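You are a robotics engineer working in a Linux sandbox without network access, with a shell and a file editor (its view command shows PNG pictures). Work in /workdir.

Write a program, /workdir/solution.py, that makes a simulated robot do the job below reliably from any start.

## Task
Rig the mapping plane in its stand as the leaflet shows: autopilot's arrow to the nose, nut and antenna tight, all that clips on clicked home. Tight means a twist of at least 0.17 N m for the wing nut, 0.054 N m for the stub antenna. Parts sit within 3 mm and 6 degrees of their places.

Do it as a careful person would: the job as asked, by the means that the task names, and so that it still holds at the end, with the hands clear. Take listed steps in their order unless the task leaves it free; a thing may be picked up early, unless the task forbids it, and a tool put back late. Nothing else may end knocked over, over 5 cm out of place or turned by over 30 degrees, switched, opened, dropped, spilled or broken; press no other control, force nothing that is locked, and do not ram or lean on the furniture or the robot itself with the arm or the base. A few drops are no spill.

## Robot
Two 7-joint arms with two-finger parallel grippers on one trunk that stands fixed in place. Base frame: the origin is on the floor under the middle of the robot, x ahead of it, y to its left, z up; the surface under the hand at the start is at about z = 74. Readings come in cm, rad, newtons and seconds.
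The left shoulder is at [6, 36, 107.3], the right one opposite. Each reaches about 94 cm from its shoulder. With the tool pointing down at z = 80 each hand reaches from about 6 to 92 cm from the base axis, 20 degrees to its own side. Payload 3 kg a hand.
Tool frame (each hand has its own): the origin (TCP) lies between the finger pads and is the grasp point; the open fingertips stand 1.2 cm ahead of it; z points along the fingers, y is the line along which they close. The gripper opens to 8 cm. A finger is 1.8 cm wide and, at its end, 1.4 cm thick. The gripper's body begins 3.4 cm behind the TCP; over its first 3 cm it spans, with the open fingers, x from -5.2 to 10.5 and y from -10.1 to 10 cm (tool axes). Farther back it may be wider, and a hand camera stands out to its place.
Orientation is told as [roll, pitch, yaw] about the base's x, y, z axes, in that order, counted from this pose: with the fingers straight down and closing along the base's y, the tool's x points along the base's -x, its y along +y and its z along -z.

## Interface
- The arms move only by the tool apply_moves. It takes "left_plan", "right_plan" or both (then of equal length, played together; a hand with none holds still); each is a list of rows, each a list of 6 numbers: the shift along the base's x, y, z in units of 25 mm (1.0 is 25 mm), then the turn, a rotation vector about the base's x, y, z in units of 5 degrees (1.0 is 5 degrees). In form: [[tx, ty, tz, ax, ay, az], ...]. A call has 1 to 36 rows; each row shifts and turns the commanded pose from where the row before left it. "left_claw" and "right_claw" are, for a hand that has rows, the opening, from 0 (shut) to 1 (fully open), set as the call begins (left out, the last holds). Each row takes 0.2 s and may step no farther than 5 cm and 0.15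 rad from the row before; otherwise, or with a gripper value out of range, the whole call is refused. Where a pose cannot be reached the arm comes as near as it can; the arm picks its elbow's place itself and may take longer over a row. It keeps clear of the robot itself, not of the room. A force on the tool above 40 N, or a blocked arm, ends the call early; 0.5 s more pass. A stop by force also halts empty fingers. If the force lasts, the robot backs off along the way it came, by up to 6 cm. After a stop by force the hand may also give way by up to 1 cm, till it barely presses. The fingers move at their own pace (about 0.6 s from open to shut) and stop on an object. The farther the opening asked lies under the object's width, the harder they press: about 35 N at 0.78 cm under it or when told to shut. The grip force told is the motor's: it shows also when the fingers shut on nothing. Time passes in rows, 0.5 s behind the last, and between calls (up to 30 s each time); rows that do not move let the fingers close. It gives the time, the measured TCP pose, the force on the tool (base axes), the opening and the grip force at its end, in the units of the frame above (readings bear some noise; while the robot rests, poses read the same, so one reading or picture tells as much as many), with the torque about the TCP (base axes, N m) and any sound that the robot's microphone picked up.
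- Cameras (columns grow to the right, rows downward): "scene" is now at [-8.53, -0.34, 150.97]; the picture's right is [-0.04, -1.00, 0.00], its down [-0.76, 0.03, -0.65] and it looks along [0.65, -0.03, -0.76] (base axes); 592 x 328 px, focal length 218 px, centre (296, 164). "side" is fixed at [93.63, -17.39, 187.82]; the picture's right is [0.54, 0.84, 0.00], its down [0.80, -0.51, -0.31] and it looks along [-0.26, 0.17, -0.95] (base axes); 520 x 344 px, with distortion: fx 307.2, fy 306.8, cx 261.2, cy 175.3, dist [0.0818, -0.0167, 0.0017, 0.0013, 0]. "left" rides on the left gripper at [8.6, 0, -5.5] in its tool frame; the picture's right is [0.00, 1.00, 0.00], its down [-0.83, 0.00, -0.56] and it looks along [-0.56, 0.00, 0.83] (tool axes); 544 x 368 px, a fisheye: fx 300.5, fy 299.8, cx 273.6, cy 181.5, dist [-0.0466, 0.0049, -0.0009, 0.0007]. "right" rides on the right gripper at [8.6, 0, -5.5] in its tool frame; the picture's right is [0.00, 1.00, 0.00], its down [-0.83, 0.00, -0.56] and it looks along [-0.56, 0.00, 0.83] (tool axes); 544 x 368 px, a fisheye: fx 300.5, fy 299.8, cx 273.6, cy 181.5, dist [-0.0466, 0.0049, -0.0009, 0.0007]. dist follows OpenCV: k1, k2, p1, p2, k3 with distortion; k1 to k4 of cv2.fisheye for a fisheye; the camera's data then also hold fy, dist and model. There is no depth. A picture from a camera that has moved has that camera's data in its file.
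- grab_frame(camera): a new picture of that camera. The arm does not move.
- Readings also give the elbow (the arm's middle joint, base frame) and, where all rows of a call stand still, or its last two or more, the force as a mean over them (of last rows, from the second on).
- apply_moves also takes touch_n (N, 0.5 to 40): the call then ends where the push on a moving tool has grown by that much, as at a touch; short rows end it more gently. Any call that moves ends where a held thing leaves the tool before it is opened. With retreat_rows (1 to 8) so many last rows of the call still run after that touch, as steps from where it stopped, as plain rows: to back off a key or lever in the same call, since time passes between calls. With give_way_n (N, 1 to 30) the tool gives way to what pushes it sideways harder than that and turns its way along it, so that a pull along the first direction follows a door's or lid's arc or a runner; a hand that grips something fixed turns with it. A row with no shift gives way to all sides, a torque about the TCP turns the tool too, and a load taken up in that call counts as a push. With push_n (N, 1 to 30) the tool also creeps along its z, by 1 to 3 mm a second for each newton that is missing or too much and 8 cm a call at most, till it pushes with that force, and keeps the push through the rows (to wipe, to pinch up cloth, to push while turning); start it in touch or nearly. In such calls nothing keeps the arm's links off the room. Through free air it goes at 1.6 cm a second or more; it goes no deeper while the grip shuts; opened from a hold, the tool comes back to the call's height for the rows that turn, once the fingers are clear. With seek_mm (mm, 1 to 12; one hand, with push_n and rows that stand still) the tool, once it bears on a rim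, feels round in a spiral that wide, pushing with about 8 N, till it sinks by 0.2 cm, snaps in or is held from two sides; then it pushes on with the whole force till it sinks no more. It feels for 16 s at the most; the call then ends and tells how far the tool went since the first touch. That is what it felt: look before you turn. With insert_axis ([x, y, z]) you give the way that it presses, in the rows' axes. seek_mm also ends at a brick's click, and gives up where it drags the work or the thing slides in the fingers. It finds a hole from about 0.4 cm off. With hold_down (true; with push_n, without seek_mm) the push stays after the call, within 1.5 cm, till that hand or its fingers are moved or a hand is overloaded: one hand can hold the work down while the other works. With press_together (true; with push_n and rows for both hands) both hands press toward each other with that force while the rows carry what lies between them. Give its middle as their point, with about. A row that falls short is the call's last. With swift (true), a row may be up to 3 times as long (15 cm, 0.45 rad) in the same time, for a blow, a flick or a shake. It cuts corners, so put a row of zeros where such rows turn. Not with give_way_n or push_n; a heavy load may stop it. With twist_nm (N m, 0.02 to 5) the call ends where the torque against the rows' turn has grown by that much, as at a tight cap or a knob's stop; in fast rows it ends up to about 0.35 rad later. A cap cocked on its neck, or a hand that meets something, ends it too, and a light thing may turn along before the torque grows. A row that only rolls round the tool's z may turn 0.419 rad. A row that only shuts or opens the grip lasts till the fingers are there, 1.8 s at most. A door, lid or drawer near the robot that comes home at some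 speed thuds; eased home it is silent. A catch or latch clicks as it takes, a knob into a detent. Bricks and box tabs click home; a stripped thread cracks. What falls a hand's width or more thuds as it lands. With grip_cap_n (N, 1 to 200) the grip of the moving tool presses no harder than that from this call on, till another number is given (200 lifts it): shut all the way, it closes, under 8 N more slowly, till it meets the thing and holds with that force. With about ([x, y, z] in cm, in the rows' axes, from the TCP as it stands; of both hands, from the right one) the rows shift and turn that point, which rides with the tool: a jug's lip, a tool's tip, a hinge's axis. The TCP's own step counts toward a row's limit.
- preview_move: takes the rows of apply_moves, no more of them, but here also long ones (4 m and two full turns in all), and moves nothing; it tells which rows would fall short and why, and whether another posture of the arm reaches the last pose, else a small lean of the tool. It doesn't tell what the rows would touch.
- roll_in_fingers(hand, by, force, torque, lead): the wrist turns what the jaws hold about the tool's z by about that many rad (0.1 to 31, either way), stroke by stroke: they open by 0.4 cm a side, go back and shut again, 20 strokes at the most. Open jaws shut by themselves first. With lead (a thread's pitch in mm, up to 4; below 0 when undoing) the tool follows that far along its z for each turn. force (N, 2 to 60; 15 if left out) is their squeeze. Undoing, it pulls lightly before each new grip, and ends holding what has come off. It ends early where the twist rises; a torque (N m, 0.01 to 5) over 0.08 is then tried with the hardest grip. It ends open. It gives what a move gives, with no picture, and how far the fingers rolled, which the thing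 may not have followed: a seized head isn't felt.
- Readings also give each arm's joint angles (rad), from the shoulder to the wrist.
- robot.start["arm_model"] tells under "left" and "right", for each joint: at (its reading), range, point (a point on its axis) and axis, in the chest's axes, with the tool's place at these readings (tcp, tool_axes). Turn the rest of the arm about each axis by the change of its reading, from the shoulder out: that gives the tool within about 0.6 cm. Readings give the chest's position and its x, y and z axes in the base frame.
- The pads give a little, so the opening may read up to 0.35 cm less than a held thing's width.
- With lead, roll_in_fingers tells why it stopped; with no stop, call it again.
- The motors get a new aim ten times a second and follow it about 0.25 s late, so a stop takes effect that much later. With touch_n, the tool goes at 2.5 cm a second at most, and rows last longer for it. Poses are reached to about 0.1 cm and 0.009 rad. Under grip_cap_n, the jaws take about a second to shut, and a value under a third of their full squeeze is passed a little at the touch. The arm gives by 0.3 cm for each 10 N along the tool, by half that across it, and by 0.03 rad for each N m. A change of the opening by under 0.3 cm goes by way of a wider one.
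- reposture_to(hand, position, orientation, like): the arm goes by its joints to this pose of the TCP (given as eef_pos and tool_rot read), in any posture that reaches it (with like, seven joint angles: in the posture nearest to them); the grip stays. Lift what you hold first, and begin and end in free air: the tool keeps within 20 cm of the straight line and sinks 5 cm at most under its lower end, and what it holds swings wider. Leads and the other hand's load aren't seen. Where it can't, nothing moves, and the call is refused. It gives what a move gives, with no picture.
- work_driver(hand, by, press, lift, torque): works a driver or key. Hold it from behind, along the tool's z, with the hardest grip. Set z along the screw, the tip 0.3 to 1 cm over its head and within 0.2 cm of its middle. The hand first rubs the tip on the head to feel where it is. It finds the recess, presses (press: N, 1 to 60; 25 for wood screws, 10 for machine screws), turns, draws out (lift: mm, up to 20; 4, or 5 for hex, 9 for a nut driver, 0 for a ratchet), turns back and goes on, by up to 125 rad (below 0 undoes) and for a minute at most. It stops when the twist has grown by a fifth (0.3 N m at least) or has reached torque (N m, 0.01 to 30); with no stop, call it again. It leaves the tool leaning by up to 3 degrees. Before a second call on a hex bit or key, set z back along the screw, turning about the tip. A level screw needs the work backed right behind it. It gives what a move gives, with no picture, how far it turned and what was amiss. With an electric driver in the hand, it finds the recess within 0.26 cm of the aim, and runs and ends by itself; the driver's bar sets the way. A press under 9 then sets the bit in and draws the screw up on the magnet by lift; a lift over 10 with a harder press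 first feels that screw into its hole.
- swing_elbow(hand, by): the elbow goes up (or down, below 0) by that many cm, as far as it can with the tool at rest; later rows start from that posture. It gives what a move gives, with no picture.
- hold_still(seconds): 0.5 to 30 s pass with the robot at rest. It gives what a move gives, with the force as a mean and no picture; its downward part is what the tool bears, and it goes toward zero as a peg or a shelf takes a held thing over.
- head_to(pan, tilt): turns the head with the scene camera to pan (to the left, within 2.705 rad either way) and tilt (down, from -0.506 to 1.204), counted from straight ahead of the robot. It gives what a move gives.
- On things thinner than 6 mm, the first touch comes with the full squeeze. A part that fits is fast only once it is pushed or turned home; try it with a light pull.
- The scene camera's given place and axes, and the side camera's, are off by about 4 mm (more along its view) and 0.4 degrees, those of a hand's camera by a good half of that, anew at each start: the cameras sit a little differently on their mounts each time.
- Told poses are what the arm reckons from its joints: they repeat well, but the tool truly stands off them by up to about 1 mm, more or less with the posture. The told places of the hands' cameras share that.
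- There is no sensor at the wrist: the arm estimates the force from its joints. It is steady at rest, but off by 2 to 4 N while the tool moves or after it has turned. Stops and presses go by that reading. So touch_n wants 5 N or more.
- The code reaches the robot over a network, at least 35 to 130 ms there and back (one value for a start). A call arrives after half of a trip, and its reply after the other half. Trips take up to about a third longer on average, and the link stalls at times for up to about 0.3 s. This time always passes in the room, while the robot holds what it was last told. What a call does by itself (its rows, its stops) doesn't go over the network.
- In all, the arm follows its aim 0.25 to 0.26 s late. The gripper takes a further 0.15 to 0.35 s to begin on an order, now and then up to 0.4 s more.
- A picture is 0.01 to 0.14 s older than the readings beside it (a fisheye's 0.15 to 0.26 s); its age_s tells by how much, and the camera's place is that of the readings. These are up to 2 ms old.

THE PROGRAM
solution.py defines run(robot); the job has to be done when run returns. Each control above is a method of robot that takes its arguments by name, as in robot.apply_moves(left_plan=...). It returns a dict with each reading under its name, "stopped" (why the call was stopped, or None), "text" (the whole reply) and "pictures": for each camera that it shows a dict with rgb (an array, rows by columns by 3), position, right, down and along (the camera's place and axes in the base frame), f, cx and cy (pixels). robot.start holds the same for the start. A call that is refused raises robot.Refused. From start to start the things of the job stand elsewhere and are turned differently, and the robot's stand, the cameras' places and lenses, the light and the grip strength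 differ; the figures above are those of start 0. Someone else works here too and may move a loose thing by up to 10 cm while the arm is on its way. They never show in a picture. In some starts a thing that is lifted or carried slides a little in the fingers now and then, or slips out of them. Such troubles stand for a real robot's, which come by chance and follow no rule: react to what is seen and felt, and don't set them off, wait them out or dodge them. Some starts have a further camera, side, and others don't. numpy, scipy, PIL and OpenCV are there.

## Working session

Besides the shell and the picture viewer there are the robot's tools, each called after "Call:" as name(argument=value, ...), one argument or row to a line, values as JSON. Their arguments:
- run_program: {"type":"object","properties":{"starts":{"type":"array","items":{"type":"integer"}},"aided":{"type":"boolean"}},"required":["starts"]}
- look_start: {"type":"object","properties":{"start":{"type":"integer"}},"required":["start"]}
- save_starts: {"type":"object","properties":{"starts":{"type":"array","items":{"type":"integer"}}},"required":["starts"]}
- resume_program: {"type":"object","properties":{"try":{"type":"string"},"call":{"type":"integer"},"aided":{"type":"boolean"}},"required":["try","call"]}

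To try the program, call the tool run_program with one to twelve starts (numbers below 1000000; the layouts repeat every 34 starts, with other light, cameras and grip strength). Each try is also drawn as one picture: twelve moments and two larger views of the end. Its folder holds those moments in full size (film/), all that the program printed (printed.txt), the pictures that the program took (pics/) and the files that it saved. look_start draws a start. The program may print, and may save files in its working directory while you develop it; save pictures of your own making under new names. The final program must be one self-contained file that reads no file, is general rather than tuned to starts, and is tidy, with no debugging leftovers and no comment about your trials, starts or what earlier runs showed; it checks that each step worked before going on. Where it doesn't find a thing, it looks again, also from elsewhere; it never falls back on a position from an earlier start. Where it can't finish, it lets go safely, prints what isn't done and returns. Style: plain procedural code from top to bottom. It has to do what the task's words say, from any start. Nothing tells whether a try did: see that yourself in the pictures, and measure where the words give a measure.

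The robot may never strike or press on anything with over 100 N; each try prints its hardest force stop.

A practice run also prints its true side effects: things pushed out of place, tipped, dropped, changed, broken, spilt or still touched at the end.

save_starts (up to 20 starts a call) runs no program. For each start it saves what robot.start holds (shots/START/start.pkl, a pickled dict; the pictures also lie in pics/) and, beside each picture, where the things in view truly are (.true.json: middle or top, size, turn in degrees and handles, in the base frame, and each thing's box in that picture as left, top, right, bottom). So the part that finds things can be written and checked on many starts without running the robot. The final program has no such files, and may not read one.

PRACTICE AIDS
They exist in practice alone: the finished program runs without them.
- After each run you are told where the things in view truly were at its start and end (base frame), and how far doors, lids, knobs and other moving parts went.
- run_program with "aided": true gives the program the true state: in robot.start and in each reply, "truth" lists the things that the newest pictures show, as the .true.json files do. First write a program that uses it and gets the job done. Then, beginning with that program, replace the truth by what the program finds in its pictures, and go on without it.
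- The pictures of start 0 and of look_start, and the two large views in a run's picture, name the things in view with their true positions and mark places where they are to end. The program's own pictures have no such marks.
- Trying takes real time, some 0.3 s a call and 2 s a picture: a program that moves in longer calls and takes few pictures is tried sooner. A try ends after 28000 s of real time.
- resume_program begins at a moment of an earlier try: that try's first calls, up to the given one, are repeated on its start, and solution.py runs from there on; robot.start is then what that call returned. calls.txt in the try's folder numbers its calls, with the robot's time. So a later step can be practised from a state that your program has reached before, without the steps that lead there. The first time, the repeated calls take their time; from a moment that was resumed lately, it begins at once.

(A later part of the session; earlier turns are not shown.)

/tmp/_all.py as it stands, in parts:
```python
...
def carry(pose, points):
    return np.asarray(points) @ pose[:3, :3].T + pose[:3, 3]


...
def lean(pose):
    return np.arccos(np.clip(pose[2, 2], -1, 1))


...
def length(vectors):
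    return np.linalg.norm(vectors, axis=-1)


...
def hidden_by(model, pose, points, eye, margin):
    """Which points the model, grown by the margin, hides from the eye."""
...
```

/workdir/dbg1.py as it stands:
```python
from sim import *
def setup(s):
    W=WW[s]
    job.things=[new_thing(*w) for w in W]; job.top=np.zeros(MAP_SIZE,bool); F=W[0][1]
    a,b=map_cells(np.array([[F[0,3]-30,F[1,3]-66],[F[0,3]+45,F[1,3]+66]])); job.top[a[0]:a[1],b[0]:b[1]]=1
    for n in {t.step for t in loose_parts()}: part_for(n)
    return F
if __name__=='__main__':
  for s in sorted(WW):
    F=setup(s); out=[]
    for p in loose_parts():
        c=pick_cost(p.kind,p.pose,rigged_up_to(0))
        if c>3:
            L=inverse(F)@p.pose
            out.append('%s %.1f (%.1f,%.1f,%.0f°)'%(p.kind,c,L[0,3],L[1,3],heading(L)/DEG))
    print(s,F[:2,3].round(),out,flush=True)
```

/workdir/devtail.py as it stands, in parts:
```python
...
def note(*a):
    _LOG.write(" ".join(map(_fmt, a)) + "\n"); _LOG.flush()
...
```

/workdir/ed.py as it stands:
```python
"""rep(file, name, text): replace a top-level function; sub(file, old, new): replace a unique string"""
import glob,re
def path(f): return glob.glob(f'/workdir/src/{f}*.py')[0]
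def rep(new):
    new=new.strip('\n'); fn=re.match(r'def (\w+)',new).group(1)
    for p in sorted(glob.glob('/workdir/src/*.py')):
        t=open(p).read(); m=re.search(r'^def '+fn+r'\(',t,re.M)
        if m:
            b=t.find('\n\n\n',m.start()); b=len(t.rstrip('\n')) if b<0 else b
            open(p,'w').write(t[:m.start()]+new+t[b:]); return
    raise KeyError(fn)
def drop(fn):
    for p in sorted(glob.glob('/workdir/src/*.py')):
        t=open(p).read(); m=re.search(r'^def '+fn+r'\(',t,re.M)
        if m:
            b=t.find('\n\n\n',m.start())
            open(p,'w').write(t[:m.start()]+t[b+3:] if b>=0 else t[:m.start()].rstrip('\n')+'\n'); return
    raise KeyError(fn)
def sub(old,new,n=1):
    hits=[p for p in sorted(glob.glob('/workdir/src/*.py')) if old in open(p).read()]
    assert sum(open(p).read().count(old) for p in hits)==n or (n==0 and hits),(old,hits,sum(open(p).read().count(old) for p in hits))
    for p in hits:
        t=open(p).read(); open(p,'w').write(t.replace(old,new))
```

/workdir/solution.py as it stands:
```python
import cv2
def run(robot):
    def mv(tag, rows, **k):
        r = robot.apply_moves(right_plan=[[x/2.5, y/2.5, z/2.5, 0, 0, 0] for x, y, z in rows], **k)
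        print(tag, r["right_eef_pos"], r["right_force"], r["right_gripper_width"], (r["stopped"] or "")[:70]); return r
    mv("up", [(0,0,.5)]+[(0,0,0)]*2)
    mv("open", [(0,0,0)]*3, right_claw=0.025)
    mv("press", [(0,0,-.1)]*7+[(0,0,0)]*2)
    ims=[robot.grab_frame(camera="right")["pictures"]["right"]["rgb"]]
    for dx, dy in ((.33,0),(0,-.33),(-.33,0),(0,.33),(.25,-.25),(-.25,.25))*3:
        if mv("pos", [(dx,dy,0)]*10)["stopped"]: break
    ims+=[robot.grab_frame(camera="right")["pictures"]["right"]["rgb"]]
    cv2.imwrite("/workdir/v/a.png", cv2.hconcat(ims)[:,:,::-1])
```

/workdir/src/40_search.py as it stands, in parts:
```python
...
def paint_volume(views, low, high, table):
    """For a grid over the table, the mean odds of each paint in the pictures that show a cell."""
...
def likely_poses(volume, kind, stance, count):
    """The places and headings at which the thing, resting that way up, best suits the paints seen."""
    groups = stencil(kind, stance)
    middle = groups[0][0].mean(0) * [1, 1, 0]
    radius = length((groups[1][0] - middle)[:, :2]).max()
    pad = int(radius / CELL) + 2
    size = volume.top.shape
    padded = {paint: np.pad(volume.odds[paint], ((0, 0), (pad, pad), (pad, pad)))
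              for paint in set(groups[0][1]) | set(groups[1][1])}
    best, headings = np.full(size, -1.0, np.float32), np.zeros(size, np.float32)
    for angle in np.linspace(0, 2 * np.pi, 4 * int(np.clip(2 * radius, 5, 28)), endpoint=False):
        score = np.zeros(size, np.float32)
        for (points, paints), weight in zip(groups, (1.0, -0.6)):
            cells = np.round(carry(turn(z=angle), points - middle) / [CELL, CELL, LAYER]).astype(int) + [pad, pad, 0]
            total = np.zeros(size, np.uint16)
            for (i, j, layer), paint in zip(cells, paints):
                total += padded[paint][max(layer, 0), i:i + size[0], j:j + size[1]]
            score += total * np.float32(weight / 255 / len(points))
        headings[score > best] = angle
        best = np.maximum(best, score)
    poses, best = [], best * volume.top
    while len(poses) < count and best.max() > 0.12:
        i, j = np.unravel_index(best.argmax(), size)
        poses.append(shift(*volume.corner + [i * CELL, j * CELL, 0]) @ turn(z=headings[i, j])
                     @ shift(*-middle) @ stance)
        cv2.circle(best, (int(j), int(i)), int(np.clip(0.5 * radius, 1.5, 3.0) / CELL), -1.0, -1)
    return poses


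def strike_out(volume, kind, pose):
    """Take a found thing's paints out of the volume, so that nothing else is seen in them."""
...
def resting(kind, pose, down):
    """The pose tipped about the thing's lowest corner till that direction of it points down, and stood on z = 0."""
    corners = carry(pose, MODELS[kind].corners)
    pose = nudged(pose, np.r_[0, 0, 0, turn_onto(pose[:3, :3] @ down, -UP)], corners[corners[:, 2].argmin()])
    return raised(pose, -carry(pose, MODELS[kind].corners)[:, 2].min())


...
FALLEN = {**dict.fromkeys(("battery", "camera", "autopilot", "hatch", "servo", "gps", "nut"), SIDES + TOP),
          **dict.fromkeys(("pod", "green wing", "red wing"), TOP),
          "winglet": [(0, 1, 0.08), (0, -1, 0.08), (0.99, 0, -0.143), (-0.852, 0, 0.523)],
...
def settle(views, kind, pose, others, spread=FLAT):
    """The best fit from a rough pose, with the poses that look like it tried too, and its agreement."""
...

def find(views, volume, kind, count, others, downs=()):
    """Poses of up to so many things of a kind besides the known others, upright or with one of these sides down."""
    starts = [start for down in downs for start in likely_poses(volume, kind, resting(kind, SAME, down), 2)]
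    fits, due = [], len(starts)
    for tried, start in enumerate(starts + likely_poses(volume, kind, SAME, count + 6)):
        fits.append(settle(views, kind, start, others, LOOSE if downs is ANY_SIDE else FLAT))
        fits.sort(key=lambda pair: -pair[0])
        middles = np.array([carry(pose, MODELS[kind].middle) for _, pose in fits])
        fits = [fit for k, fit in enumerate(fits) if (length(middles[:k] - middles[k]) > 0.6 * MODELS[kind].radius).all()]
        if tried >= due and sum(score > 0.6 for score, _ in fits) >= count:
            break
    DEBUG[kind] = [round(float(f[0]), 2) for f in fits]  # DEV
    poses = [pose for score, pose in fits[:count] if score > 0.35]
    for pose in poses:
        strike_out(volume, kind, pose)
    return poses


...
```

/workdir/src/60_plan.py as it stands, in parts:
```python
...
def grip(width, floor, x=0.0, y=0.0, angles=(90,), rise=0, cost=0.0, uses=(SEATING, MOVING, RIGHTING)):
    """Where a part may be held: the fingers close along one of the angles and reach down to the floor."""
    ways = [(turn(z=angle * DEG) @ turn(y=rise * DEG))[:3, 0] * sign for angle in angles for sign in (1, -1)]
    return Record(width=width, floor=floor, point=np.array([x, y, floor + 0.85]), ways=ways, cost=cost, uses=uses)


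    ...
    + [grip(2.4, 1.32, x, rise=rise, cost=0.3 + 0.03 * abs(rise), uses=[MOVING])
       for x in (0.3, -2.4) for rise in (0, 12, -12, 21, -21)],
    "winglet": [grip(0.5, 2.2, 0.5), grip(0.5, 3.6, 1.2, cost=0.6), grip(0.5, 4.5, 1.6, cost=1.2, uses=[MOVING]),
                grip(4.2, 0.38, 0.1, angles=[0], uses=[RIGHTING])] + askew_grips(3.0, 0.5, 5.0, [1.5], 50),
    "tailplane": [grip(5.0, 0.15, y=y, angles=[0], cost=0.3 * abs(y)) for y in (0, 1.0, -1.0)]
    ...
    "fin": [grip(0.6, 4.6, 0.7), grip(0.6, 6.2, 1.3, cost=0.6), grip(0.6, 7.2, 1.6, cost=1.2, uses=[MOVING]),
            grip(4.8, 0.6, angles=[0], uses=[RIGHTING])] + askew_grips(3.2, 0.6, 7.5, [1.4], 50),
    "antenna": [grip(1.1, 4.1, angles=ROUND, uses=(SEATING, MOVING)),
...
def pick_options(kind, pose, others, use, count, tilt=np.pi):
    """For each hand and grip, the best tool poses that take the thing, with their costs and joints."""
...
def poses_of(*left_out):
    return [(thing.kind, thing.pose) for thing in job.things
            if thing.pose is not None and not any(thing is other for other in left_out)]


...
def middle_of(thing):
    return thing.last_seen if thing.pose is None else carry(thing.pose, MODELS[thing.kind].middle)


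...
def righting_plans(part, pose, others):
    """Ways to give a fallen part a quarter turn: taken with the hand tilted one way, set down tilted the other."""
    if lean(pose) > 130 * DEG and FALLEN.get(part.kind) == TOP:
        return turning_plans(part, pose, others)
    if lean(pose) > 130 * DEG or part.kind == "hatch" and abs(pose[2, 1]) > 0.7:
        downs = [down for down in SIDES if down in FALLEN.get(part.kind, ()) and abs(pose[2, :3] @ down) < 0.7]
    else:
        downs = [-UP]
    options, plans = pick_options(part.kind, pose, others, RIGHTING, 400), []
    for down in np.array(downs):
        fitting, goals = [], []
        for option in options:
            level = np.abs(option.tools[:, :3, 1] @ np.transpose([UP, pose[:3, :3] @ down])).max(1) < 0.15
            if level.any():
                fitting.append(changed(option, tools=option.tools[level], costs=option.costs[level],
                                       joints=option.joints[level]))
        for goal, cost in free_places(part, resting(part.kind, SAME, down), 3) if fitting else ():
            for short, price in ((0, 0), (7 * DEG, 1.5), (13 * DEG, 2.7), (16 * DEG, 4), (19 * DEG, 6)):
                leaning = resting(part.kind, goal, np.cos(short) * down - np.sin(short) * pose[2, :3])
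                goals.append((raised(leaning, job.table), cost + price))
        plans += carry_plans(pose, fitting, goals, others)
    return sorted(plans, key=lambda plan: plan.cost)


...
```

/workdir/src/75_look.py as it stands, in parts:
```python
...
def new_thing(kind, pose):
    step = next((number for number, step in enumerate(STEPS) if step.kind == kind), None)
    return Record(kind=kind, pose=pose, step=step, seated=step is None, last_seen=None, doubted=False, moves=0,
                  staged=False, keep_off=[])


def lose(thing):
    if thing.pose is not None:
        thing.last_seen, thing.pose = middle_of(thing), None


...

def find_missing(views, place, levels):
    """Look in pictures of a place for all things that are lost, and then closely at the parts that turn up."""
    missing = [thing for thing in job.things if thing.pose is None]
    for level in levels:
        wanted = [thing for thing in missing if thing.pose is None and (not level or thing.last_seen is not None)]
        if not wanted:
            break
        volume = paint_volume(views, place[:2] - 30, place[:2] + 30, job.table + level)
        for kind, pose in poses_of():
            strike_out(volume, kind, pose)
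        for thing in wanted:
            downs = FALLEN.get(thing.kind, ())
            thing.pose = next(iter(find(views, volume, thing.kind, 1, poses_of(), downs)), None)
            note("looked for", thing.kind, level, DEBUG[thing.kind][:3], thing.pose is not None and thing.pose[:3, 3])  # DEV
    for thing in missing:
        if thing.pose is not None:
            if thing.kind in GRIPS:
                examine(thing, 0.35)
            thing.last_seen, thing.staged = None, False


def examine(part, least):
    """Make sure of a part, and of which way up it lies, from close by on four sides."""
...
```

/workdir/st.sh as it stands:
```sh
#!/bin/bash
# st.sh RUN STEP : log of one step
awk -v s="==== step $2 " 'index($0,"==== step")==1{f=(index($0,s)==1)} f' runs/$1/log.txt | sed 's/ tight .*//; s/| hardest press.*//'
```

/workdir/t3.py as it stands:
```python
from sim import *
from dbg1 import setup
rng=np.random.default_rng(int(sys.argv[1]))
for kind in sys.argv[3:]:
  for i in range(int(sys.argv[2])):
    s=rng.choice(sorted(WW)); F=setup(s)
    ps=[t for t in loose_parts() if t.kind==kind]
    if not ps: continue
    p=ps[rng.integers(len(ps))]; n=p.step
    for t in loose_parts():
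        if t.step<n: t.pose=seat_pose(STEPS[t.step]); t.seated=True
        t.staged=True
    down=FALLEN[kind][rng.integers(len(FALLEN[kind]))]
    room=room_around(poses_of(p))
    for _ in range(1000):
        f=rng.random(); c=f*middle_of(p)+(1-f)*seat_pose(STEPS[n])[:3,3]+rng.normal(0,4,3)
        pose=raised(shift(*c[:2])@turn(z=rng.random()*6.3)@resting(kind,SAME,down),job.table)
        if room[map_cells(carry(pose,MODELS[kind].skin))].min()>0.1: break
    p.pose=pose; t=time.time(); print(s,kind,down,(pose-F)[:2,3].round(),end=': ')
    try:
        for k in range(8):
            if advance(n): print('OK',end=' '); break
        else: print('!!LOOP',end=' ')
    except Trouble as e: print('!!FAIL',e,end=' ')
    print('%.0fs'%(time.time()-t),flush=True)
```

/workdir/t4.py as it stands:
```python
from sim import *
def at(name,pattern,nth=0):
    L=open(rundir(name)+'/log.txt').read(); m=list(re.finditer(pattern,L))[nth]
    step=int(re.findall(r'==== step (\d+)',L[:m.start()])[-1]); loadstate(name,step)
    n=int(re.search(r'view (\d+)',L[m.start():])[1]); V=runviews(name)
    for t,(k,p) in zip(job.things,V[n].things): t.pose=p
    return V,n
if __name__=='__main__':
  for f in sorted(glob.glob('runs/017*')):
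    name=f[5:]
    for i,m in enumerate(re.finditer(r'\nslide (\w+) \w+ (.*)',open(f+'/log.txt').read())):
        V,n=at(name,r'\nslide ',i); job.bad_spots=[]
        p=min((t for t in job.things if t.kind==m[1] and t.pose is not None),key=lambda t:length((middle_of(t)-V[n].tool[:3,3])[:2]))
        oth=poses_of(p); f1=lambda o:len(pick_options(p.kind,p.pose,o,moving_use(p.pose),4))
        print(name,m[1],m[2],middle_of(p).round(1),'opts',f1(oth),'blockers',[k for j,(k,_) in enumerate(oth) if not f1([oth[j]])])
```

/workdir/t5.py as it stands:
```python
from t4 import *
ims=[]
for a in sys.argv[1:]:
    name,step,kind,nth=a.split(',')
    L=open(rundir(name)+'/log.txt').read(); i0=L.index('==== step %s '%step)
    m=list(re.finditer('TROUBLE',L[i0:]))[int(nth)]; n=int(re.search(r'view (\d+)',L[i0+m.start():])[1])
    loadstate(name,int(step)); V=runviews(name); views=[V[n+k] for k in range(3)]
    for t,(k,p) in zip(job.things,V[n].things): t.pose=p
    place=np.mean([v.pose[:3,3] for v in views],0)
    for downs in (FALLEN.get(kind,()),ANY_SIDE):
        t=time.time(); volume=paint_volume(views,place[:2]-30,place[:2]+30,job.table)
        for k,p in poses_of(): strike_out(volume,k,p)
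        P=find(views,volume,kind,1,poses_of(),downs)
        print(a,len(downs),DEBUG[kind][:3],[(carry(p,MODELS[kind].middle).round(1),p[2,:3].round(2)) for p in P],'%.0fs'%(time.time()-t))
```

```bash
cd /workdir && python - <<'E'
from ed import *
sub("radius = length((groups[1][0] - middle)[:, :2]).max()","radius = max(length((points - middle)[:, :2]).max() for points, _ in groups)")
E
timeout 580 python t5.py 017_start34,11,pod,0 017_start34,11,pod,1 017_start36,11,pod,0 017_start1,12,pod,0 017_start32,11,pod,0 017_start32,11,pod,1 017_start0,4,gps,0 017_start2,4,gps,0 017_start4,4,gps,0 017_start32,4,gps,0;  for s in 2 4 32 34; do ./st.sh 017_start$s 4 | grep -E "^(pick|TROUBLE|examined|looked for)" | cut -c1-170 | head -24; echo; done
```

```text
017_start34,11,pod,0 1 [0.12, 0.11, 0.1] [] 0s
017_start34,11,pod,0 26 [0.8, 0.4, 0.17] [(array([52.7, 54. , 76.5]), array([-0.44,  0.86,  0.25]))] 3s
017_start34,11,pod,1 1 [0.18, 0.11, 0.05] [] 0s
017_start34,11,pod,1 26 [0.81, 0.77, 0.28] [(array([52.7, 54. , 76.5]), array([-0.44,  0.86,  0.25]))] 4s
017_start36,11,pod,0 1 [0.44, 0.34, 0.13] [(array([49.8,  1.4, 75.7]), array([-0., -0.,  1.]))] 0s
017_start36,11,pod,0 26 [0.86, 0.71, 0.43] [(array([58.9, -0.5, 77.1]), array([0.04, 0.71, 0.71]))] 3s
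017_start1,12,pod,0 1 [0.33, 0.14, 0.09] [] 1s
017_start1,12,pod,0 26 [0.87, 0.17, 0.17] [(array([74.6, 24.7, 75.6]), array([0.32, 0.  , 0.95]))] 4s
017_start32,11,pod,0 1 [0.22, 0.07, 0.05] [] 1s
017_start32,11,pod,0 26 [0.77, 0.23, 0.2] [(array([76. , 40.8, 76.5]), array([-0.47,  0.87,  0.14]))] 4s
017_start32,11,pod,1 1 [0.21, 0.06, 0.05] [] 1s
017_start32,11,pod,1 26 [0.74, 0.32, 0.15] [(array([76. , 40.8, 76.5]), array([-0.47,  0.87,  0.15]))] 4s
017_start0,4,gps,0 5 [0.84, 0.34, 0.18] [(array([36.8, 42.1, 74.7]), array([-0.,  0.,  1.]))] 0s
017_start0,4,gps,0 26 [0.84, 0.58, 0.36] [(array([36.9, 42.1, 74.8]), array([0.25, 0.17, 0.95]))] 1s
017_start2,4,gps,0 5 [0.86, 0.15] [(array([41.9, 19.9, 74.8]), array([0., 0., 1.]))] 0s
017_start2,4,gps,0 26 [0.86, 0.53, 0.37] [(array([42. , 19.9, 74.9]), array([-0.02, -0.01,  1.  ]))] 2s
017_start4,4,gps,0 5 [0.82, 0.14] [(array([ 37.8, -20. ,  74.7]), array([ 0., -0.,  1.]))] 0s
017_start4,4,gps,0 26 [0.82, 0.63, 0.14] [(array([ 37.8, -20. ,  74.8]), array([0.19, 0.03, 0.98]))] 2s
017_start32,4,gps,0 5 [0.84, 0.31, 0.0] [(array([ 48.2, -28.1,  74.7]), array([-0., -0.,  1.]))] 0s
017_start32,4,gps,0 26 [0.85, 0.68, 0.5] [(array([ 48.2, -28.1,  74.7]), array([-0.02, -0.11,  0.99]))] 2s
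pick gps left cost 0.44 [0.00 0.00 1.10] w 3.20  tilt 0.01 to [53.49 -5.08 82.62] lean 0.08 0.19
TROUBLE test drop
looked for gps 0 (0.86 0.14) [41.94 19.86 74.07]
looked for nut 0 () False
examined gps 1.17 [42.01 19.88 74.86] up [0.00 -0.00 1.00] ((1.17 0) (1.17 0) (1.16 0) (1.16 0) (0.94 180) (0.94 180) (0.94 180) (0.94 180) (0.55 90) (0.55 90) (0.55 90) 
pick gps right cost 0.49 [0.00 0.00 1.10] w 3.20  tilt 0.01 to [53.49 -5.08 82.62] lean 0.14 0.19
TROUBLE test drop
looked for gps 0 (0.85 0.53 0.00) [59.38 -55.98 74.06]
looked for nut 0 (0.65 0.03 0.02) [58.34 -43.73 75.49]
examined gps 1.16 [59.41 -55.98 74.93] up [-0.00 -0.00 1.00] ((1.16 0) (1.16 0) (1.16 0) (1.16 0) (0.94 180) (0.94 180) (0.94 180) (0.93 180) (0.50 90) (0.50 90) (0.50 90
examined nut 0.36 [58.81 -44.68 75.78] up [0.95 0.02 -0.31] ((0.04 90) (0.03 90) (0.03 90) (0.03 90) (0.02 90) (0.02 90) (0.02 0) (0.02 90) (0.02 0) (0.02 0) (0.02 90) (0

pick gps right cost 0.41 [0.00 0.00 1.10] w 3.20  tilt 0.01 to [48.42 -0.09 82.50] lean 0.01 0.36
TROUBLE test drop
looked for rest 0 (0.51 0.02 0.01) [58.77 -45.38 74.01]
looked for gps 0 (0.81 0.10) [37.82 -20.00 74.04]
examined gps 1.04 [37.80 -19.90 74.70] up [0.01 -0.01 1.00] ((1.04 0) (1.04 0) (1.03 0) (1.03 0) (0.81 179) (0.81 179) (0.81 179) (0.80 179) (0.47 90) (0.47 90) (0.47 90)
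pick gps left cost 0.50 [0.00 0.00 1.10] w 3.20  tilt 0.26 to [48.42 -0.09 82.50] lean 0.47 0.36
TROUBLE test drop
looked for gps 0 (0.83 0.55 0.53) [59.70 32.06 73.96]
examined gps 1.02 [59.69 31.99 74.75] up [0.00 0.01 1.00] ((1.02 1) (1.02 1) (1.02 1) (1.02 1) (0.79 179) (0.79 179) (0.79 179) (0.79 179) (0.48 90) (0.48 90) (0.48 90) (

pick gps right cost 0.97 [0.00 0.00 1.10] w 3.20  tilt 0.07 to [48.45 9.91 82.53] lean 0.07 0.42
TROUBLE test drop
looked for gps 0 (0.84 0.54 0.00) [48.24 -28.05 73.99]
examined gps 1.10 [48.17 -28.01 74.77] up [0.01 -0.01 1.00] ((1.10 1) (1.10 1) (1.10 1) (1.10 1) (0.88 179) (0.87 179) (0.87 179) (0.87 179) (0.52 90) (0.51 90) (0.51 90)
pick gps right cost 0.72 [0.00 0.00 1.10] w 3.20  tilt 8.02 to [48.45 9.91 82.53] lean 0.89 0.42
TROUBLE test drop
looked for gps 0 (0.86 0.59 0.50) [34.28 -27.96 74.07]
examined gps 1.10 [34.21 -27.94 74.74] up [-0.00 -0.00 1.00] ((1.10 0) (1.10 0) (1.09 0) (1.08 0) (0.85 180) (0.85 180) (0.84 180) (0.84 180) (0.55 90) (0.55 90) (0.55 90

pick gps left cost 1.16 [0.00 0.00 1.10] w 3.20  tilt 8.00 to [48.45 9.87 82.49] lean 0.09 0.17
TROUBLE test drop
looked for gps 0 (0.77 0.37 0.00) [43.60 42.18 74.07]
examined gps 1.16 [43.60 42.23 74.88] up [-0.00 0.00 1.00] ((1.16 0) (1.16 0) (1.16 0) (1.16 0) (0.92 180) (0.92 180) (0.92 180) (0.92 180) (0.42 90) (0.42 90) (0.41 90) 
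pick gps left cost 0.90 [0.00 0.00 1.10] w 3.20  tilt 8.00 to [48.45 9.87 82.49] lean 0.08 0.17
TROUBLE test drop
looked for gps 0 (0.83 0.43 0.35) [56.03 41.99 73.99]
examined gps 1.12 [56.05 42.07 74.64] up [0.00 -0.01 1.00] ((1.12 1) (1.12 1) (1.11 1) (1.10 1) (0.87 179) (0.87 179) (0.87 179) (0.87 179) (0.50 90) (0.50 90) (0.50 90) 
```

```bash
cd /workdir && sed -n 95,203p src/10_geom.py; cat src/00_head.py; grep -n "def in_sight" -A16 src/30_edges.py
```

```text
    return np.vstack([ring(x, y, z, radius, corners) for radius, z in profile])


def rod(z, profile):
    """A round solid along x from (radius, x) pairs."""
    return post(0.0, z, profile)[:, [2, 0, 1]]


def mirrored(points):
    """The points and their mirror images across the x-z plane."""
    points = np.array(points, float)
    return np.vstack([points, points * [1, -1, 1]])


def oblong(xs, ys, z):
    return np.array([(xs[0], ys[0], z), (xs[1], ys[0], z), (xs[1], ys[1], z), (xs[0], ys[1], z)], float)


def rounded(half_x, half_y, radius, zs):
    """A block with rounded upright edges."""
    return np.vstack([ring(x, y, z, radius)[[k % 16 for k in range(4 * side, 4 * side + 5)]] for z in zs
                      for side, (x, y, _) in enumerate(-oblong(span(half_x - radius), span(half_y - radius), 0))])


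def cover(corners, spacing):
    """Points spread over a triangle, no farther apart than the spacing."""
    a, b, c = np.roll(corners, -np.argmin(length(np.roll(corners, -1, 0) - corners)), 0)
    levels = np.linspace(0, 1, int(max(length(a - c), length(b - c)) / spacing) + 2)
    counts = (levels * length(a - b) / spacing).astype(int) + 2
    across = (np.arange(counts.sum()) - np.repeat(np.cumsum(counts) - counts, counts)) / np.repeat(counts - 1, counts)
    return c + np.repeat(levels, counts)[:, None] * (a - c + across[:, None] * (b - a))


def thinned(points, spacing):
    """Indices of one point from each cube of the given size."""
    cells = np.round(points / spacing).astype(np.int64) + 4096
    return np.unique(cells @ [1, 8192, 8192 ** 2], return_index=True)[1]


def spread_out(points, count):
    """Indices of so many points, each as far as can be from those before it."""
    chosen, distance = [], length(points - points.mean(0)) + 1e3
    for _ in range(count):
        chosen.append(distance.argmax() if distance.max() > 0 else len(chosen) % len(points))
        distance = np.minimum(distance, length(points - points[chosen[-1]]))
    return np.array(chosen, int)


def make_model(solids, marks=(), spacing=0.2):
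    """Faces, edge points and surface points of a thing.

    solids are (colour, corner points) of convex pieces; marks are (colour
    around it, anticlockwise outline) of holes in faces that look up.
    """
    corners = np.vstack([points for _, points in list(solids) + list(marks)])
    planes, edges, skin, first = [], [], [], 0
    for colour, points in solids:
        hull = ConvexHull(points)
        normals = hull.equations[:, :3]
        planes.append(np.unique(hull.equations.round(4), axis=0))
        for face, triangle in enumerate(hull.simplices):
            dots = cover(points[triangle], 0.19)
            skin.append(np.hstack([dots, np.tile([*normals[face], colour], (len(dots), 1))]).astype(np.float32))
            for corner, other in enumerate(hull.neighbors[face]):
                if other > face and normals[face] @ normals[other] < 0.9999:
                    edges.append([*(first + np.delete(triangle, corner)), colour, *normals[face], *normals[other]])
        first += len(points)
    for colour, points in marks:
        for k, point in enumerate(points):
            inward = np.cross(UP, point - points[k - 1])
            edges.append([first + (k - 1) % len(points), first + k, colour, *UP, *inward / length(inward)])
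        first += len(points)
    edges, skin = np.array(edges), np.vstack(skin)
    skin = skin[thinned(skin[:, :3], 0.15)]
    ends = edges[:, :2].astype(int)
    sides = corners[ends[:, 1]] - corners[ends[:, 0]]
    counts = np.ceil(length(sides) / spacing).astype(int)
    edge = np.repeat(np.arange(len(edges)), counts)
    part = (np.arange(len(edge)) - (np.cumsum(counts) - counts)[edge] + 0.5) / counts[edge]
    middle = (corners.min(0) + corners.max(0)) / 2
    return Record(
        corners=corners, middle=middle, radius=length(corners - middle).max(),
        planes=np.vstack(planes).astype(np.float32), first_planes=np.cumsum([0] + [len(p) for p in planes[:-1]]),
        edge_points=corners[ends[edge, 0]] + part[:, None] * sides[edge], edge_ways=sides[edge],
        edge_faces=edges[edge, 3:].reshape(-1, 2, 3), edge_colours=edges[edge, 2].astype(int),
        edge_lengths=(length(sides) / counts)[edge],
        edge_ends=ends[edge], edge_part=part,  # DEV
        skin=skin[:, :3], skin_normals=skin[:, 3:6], skin_colours=skin[:, 6].astype(int),
        skin_picks=np.random.default_rng(0).permutation(len(skin))[:700])


def hidden_by(model, pose, points, eye, margin):
    """Which points the model, grown by the margin, hides from the eye."""
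    back = inverse(pose)
    points, eye = carry(back, points), carry(back, eye)
    rays = eye - points
    along = np.clip(((model.middle - points) * rays).sum(1) / (rays * rays).sum(1), 0, 1)
    near = length(points + along[:, None] * rays - model.middle) < model.radius + max(margin, 0)
    hidden = np.zeros(len(points), bool)
    if near.any():
        offsets = model.planes[:, 3:] - np.float32(margin)
        at_point = model.planes[:, :3] @ points[near].astype(np.float32).T + offsets
        drop = at_point - (model.planes[:, :3] @ eye.astype(np.float32)[:, None] + offsets)
        drop[np.abs(drop) < 1e-6] = 1e-6
        crossing = at_point / drop
        enter = np.maximum.reduceat(np.where(drop > 0, crossing, 0), model.first_planes)
        leave = np.minimum.reduceat(np.where(drop < 0, crossing, 1), model.first_planes)
        hidden[near] = (np.maximum(enter, 0) < np.minimum(leave, 1)).any(0)
    return hidden
"""Rig the mapping plane in its stand, in the order of the leaflet.

Every thing on the table has a model made of convex solids. The hand cameras
find the things by colour and fit the models to the edges in the pictures. A
planner picks a hand and a grip that clear everything else, each part is
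measured in the fingers and against its seat before it goes in, and each seat
is checked afterwards. Lengths are in cm, angles in rad, poses are 4 x 4
matrices.
"""
import contextlib
import functools
import itertools
import re
from types import SimpleNamespace as Record

import cv2
import numpy as np
from scipy.spatial import ConvexHull, KDTree
from scipy.spatial.transform import Rotation

cv2.setNumThreads(1)
40:def in_sight(view, points, others, border=4):
41-    """Which points are in the picture, with neither the gripper nor one of the other things before them."""
42-    x, _, z = ((points - view.pose[:3, 3]) @ view.tool[:3, :3]).T
43-    seen = in_picture(view, project(view, points), border) & (z > -0.35 * x)
44-    fingers = [("finger", view.tool @ pose) for pose in view.fingers]
45-    for kind, pose in fingers + view.load + list(others):
46-        seen[seen] = ~hidden_by(MODELS[kind], pose, points[seen], view.pose[:3, 3], 0.07 * (kind == "finger") - 0.02)
47-    return seen
48-
49-
50-# ---------------------------------------------------------------- colours
51-
52-# A row of weights for each paint, and a last one for the room. They apply to the
53-# terms up to second order of brightness and two hues, taken against the table's colour.
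54-PAINTS = np.array([
55-    [6.1, 3.0, -10.4, -4.3, -1.1, -1.6, 1.8, 0.4, -7.1, -1.5],
56-    [1.1, 2.4, 4.0, -7.6, 1.0, -0.1, 2.0, -5.1, 0.2, -7.1],
```

```bash
cd /workdir && python - <<'E'
from ed import *
rep('''
def find(views, volume, kind, count, others, fallen=False):
    """Poses of up to so many things of a kind besides the known others."""
    fits = []
    for starts, spread in rough_poses(volume, kind, count, fallen):
        fits += [fit for start in starts for fit in [settle(views, kind, start, others, spread)]
                 if volume.corner[2] > job.table + 1 or not runs_through(kind, fit[1], others)]
        fits.sort(key=lambda pair: -pair[0])
        middles = np.array([carry(pose, MODELS[kind].middle) for _, pose in fits])
        fits = [fit for k, fit in enumerate(fits) if (length(middles[:k] - middles[k]) > 0.6 * MODELS[kind].radius).all()]
        if sum(score > 0.6 for score, _ in fits) >= count:
            break
    DEBUG[kind] = [round(float(f[0]), 2) for f in fits]  # DEV
    poses = [pose for score, pose in fits[:count] if score > 0.35]
    for pose in poses:
        strike_out(volume, kind, pose)
    return poses
''')
sub('''def find(views, volume''','''def rough_poses(volume, kind, count, fallen):
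    """Rounds of poses to try, and how freely to fit them. A fallen part may lie any way up, or lean."""
    def tipped(downs):
        return [pose for down in downs for pose in likely_poses(volume, kind, resting(kind, SAME, down), 2)]

    if fallen:
        yield tipped([-UP, *FALLEN.get(kind, ())]), FLAT
    for pose in likely_poses(volume, kind, SAME, count + 6):
        yield [pose], FLAT
    if fallen:
        yield tipped(ANY_SIDE), LOOSE


def runs_through(kind, pose, others):
    """Whether much of the thing would lie inside another."""
    model = MODELS[kind]
    points, middle = carry(pose, model.skin[model.skin_picks[::5]]), carry(pose, model.middle)
    return any(hidden_by(MODELS[other], place, points, middle, -0.4).mean() > 0.3 for other, place in others)


def find(views, volume''')
rep('''
def find_missing(views, place, levels):
    """Look in pictures of a place for all things that are lost, and then closely at the parts that turn up."""
    for level in levels:
        wanted = [thing for thing in job.things if thing.pose is None and (not level or thing.last_seen is not None)]
        if not wanted:
            break
        volume = paint_volume(views, place[:2] - 30, place[:2] + 30, job.table + level)
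        for kind, pose in poses_of():
            strike_out(volume, kind, pose)
        for thing in wanted:
            thing.pose = next(iter(find(views, volume, thing.kind, 1, poses_of(), thing.upset)), None)
            note("looked for", thing.kind, level, DEBUG[thing.kind][:3], thing.pose is not None and thing.pose[:3, 3])  # DEV
        for thing in wanted:
            last_seen = thing.last_seen
            if thing.pose is not None and thing.kind in GRIPS:
                examine(thing, 0.35)
            thing.last_seen, thing.staged = last_seen if thing.pose is None else None, False
''')
sub("thing.last_seen, thing.pose = middle_of(thing), None","thing.last_seen, thing.pose, thing.upset = middle_of(thing), None, True")
sub('''    return Record(kind=kind, pose=pose, step=step, seated=step is None, last_seen=None, doubted=False, moves=0,
                  staged=False, keep_off=[])''','''    return Record(kind=kind, pose=pose, step=step, seated=step is None, last_seen=None, upset=False, doubted=False,
                  moves=0, staged=False, keep_off=[])''')
sub('''**dict.fromkeys(("pod", "green wing", "red wing"), TOP),''','''"green wing": TOP, "red wing": TOP, "pod": TOP + [(0.46, 0.87, -0.2), (0.46, -0.87, -0.2)],''')
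sub('''    if lean(pose) > 130 * DEG and FALLEN.get(part.kind) == TOP:''','''    if lean(pose) > 130 * DEG and any(TURNING in hold.uses for hold in GRIPS[part.kind]):''')
sub('''    options, plans = pick_options(part.kind, pose, others, RIGHTING, 400), []
''','''    askew, shorts = (0.9, (19, 30, 40)) if part.kind == "pod" else (0.15, (0, 7, 13, 16, 19))
    options, plans = pick_options(part.kind, pose, others, RIGHTING, 400), []
''')
sub(".max(1) < 0.15\n            if level",".max(1) < askew\n            if level")
sub('''for short, price in ((0, 0), (7 * DEG, 1.5), (13 * DEG, 2.7), (16 * DEG, 4), (19 * DEG, 6)):''','for short in np.radians(shorts):')
sub("cost + price))","cost + 6 * short + 36 * short ** 2))")
sub('''       for x in (0.3, -2.4) for rise in (0, 12, -12, 21, -21)],''','''       for x in (0.3, -2.4) for rise in (0, 12, -12, 21, -21)]
    + [grip(2.4, 1.32, -2.8, rise=side * rise, uses=[RIGHTING]) for rise in (30, 42, 52, 58, 64, 75) for side in (1, -1)],''')
sub('''                grip(4.2, 0.38, 0.1, angles=[0], uses=[RIGHTING])] + askew''','''                grip(4.2, 0.38, 0.1, [0], uses=[RIGHTING]), grip(5.4, 1.8, 1.2, [0], 90, uses=[ASKEW])]
    + askew''')
sub('''            grip(4.8, 0.6, angles=[0], uses=[RIGHTING])] + askew''','''            grip(4.8, 0.6, angles=[0], uses=[RIGHTING]), grip(3.5, 3.6, 0.8, angles=[0], rise=13, uses=[ASKEW])]
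    + askew''')
sub("grip(4.2, 0.38, 0.1, [0], uses=[RIGHTING]), grip(5.4, 1.8, 1.2, [0], 90, uses=[ASKEW])","grip(4.2, 0.38, 0.1, angles=[0], uses=[RIGHTING]), grip(5.4, 1.8, 1.2, rise=90, uses=[ASKEW])")
E
sed -i 's/for downs in (FALLEN.get(kind,()),ANY_SIDE):/for downs in ([1],):/' t5.py
(timeout 550 python t3.py 1 12 fin winglet > /tmp/a.txt 2>&1 &) ; sleep 3; timeout 250 python t3.py 2 14 pod > /tmp/b.txt 2>&1; timeout 280 python t5.py 017_start36,16,fin,0 017_start34,11,pod,1 017_start36,11,pod,0; cat /tmp/a.txt /tmp/b.txt | cut -c1-200
```

```text
017_start36,16,fin,0 1 [0.71, 0.0, 0.0] [(array([ 47.7, -28.4,  76.4]), array([-1.  ,  0.  ,  0.05]))] 1s
017_start34,11,pod,1 1 [0.81, 0.01] [(array([52.6, 53.9, 76.5]), array([-0.44,  0.86,  0.24]))] 1s
017_start36,11,pod,0 1 [0.7, 0.26, 0.14] [(array([ 66.6, -27.5,  76.5]), array([-0.47,  0.87,  0.16]))] 1s
16 fin (1, 0, -0.049) [ 17. -16.]: !!FAIL there is no way to get at the fin 0s
9 fin (-0.913, 0, 0.408) [ 11. -13.]: !!FAIL there is no way to get at the fin 0s
27 fin (0, -1, 0.08) [-13. -31.]: [fin t8] [fin t30] OK 2s
30 fin (0, 1, 0.08) [ 10. -15.]: [antenna t0] [SLIDE fin 9 t23] [fin t8] [fin t30] OK 4s
25 fin (-0.913, 0, 0.408) [ 14. -24.]: [fin t0] L114 s0 [fin t41] OK 3s
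26 fin (-0.913, 0, 0.408) [ 6. -9.]: !!FAIL there is no way to get at the fin 0s
22 fin (1, 0, -0.049) [ 23. -20.]: fin(5.7 t46 L0) OK 0s
29 fin (0, 1, 0.08) [ 11. -11.]: [SLIDE fin 9 t27] [fin t30] OK 1s
17 fin (0, 1, 0.08) [ 18. -12.]: !!FAIL there is no way to get at the fin 2s
0 fin (1, 0, -0.049) [ -8. -11.]: !!FAIL there is no way to get at the fin 0s
19 fin (0, 1, 0.08) [12. -8.]: !!FAIL there is no way to get at the fin 0s
32 fin (0, 1, 0.08) [22. -5.]: !!FAIL there is no way to get at the fin 1s
28 winglet (0.99, 0, -0.143) [ -1. -30.]: [antenna t8] [winglet t41] OK 10s
1 winglet (0, 1, 0.08) [  8. -26.]: [SLIDE winglet 9 t0] [winglet t46] OK 2s
28 pod (0, 0, 1) [-18. -10.]: [pod t16 ASKEW 0.0[0. 1. 0.] f1.3] [pod t30] L80 s70 OK 5s
10 pod (0.46, -0.87, -0.2) [ -7. -25.]: [pod t46] L27 s36 OK 1s
16 pod (0, 0, 1) [ -7. -19.]: [pod t24 ASKEW 1.2[0.5 0.9 0. ] f1.3] L180 s24 [pod t30] L80 s70 OK 5s
14 pod (0.46, -0.87, -0.2) [-18.  -7.]: [pod t41 ASKEW 1.6[0.6 0.8 0. ] f1.3] L79 s41 [pod t41] L27 s33 OK 2s
18 pod (0, 0, 1) [-20. -10.]: [pod t16 ASKEW 0.8[-0.3  0.9  0. ] f1.3] [pod t41] L80 s59 OK 5s
23 pod (0, 0, 1) [-22. -23.]: [pod t46] L80 s54 OK 1s
24 pod (0.46, 0.87, -0.2) [-14. -18.]: [pod t56 ASKEW 3.2[-0.6  0.7  0.3] f0.4] L79 s56 [pod t41] L27 s33 OK 3s
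9 pod (0.46, 0.87, -0.2) [-19. -26.]: [pod t41] L27 s33 OK 1s
3 pod (0.46, 0.87, -0.2) [ -6. -21.]: !!FAIL there is no way to get at the pod 0s
1 pod (0, 0, 1) [-15. -30.]: [pod t16] L180 s16 [pod t30] L80 s70 OK 4s
10 pod (0.46, 0.87, -0.2) [-10. -12.]: !!FAIL there is no way to get at the pod 0s
30 pod (0, 0, 1) [-14. -20.]: [pod t8] [pod t41] L80 s59 OK 5s
6 pod (0, 0, 1) [ -9. -19.]: [pod t10 ASKEW 1.2[0.2 1.  0.2] f1.1] [pod t30] L80 s70 OK 4s
25 pod (0.46, 0.87, -0.2) [-12. -26.]: [pod t41 ASKEW 1.6[-0.6  0.8  0. ] f1.3] L79 s41 [pod t41] L27 s33 OK 2s
```

```bash
cd /workdir && sleep 100; tail -n +13 /tmp/a.txt | cut -c1-200; pgrep -f t3.py
```

```text
28 winglet (0.99, 0, -0.143) [ -1. -30.]: [antenna t8] [winglet t41] OK 10s
1 winglet (0, 1, 0.08) [  8. -26.]: [SLIDE winglet 9 t0] [winglet t46] OK 2s
12 winglet (-0.852, 0, 0.523) [ 7. 14.]: [SLIDE winglet 9 t16] [winglet t0] L122 s0 [winglet t0] L122 s0 [winglet t0] L122 s0 [winglet t0] L122 s0 [winglet t0] L122 s0 [winglet t0] L122 s0 [winglet t0
0 winglet (0.99, 0, -0.143) [  5. -18.]: [winglet t16 ASKEW 0.0[0. 1. 0.] f3.9] L82 s16 [winglet t24] OK 6s
9 winglet (0.99, 0, -0.143) [15. -8.]: [SLIDE winglet 4 t14] [winglet t0] L18 s64 OK 6s
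32 winglet (0, 1, 0.08) [16. -9.]: [SLIDE winglet 4 t22] [winglet t16] [winglet t46] OK 5s
27 winglet (0, 1, 0.08) [  8. -21.]: !!FAIL there is no way to get at the winglet 1s
8375
8377
```

```bash
cd /workdir && pkill -f t3.py; wc -l src/* && cat build.py && python build.py && wc solution.py
```

```text
    21 src/00_head.py
   203 src/10_geom.py
   172 src/20_models.py
   197 src/30_edges.py
   273 src/40_search.py
   162 src/50_arms.py
   501 src/60_plan.py
    62 src/70_job.py
   192 src/75_look.py
   337 src/80_handle.py
    92 src/90_run.py
  2212 total
import glob,re,sys,os
"""build.py [final] [state=runs/.../stateNN.pkl] [last=N]"""
t=''.join(open(f).read() for f in sorted(glob.glob('/workdir/src/*.py')))
t=re.sub(r'(\d\.\d+)e0',r'\1',t); conf={}; extra=''
for a in sys.argv[1:]:
    if a.startswith('state='):
        import pickle
        conf['state']=os.path.abspath(a[6:]); print('resume at call',pickle.load(open(a[6:],'rb'))[1])
    elif a.startswith('exp='): extra=open(a[4:]).read()
    elif '=' in a: conf[a.split('=')[0]]=eval(a.split('=')[1])
if 'final' in sys.argv:
    t=''.join(l for l in t.splitlines(True) if not l.rstrip().endswith('# DEV')); t=re.sub(r'\n{4,}','\n\n\n',t).rstrip('\n')+'\n'
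else: t+=open('/workdir/devtail.py').read()+'_CONF = %r\n'%conf+extra
compile(t,'solution.py','exec'); open('/workdir/solution.py','w').write(t)
  2264  13879 111916 solution.py
```

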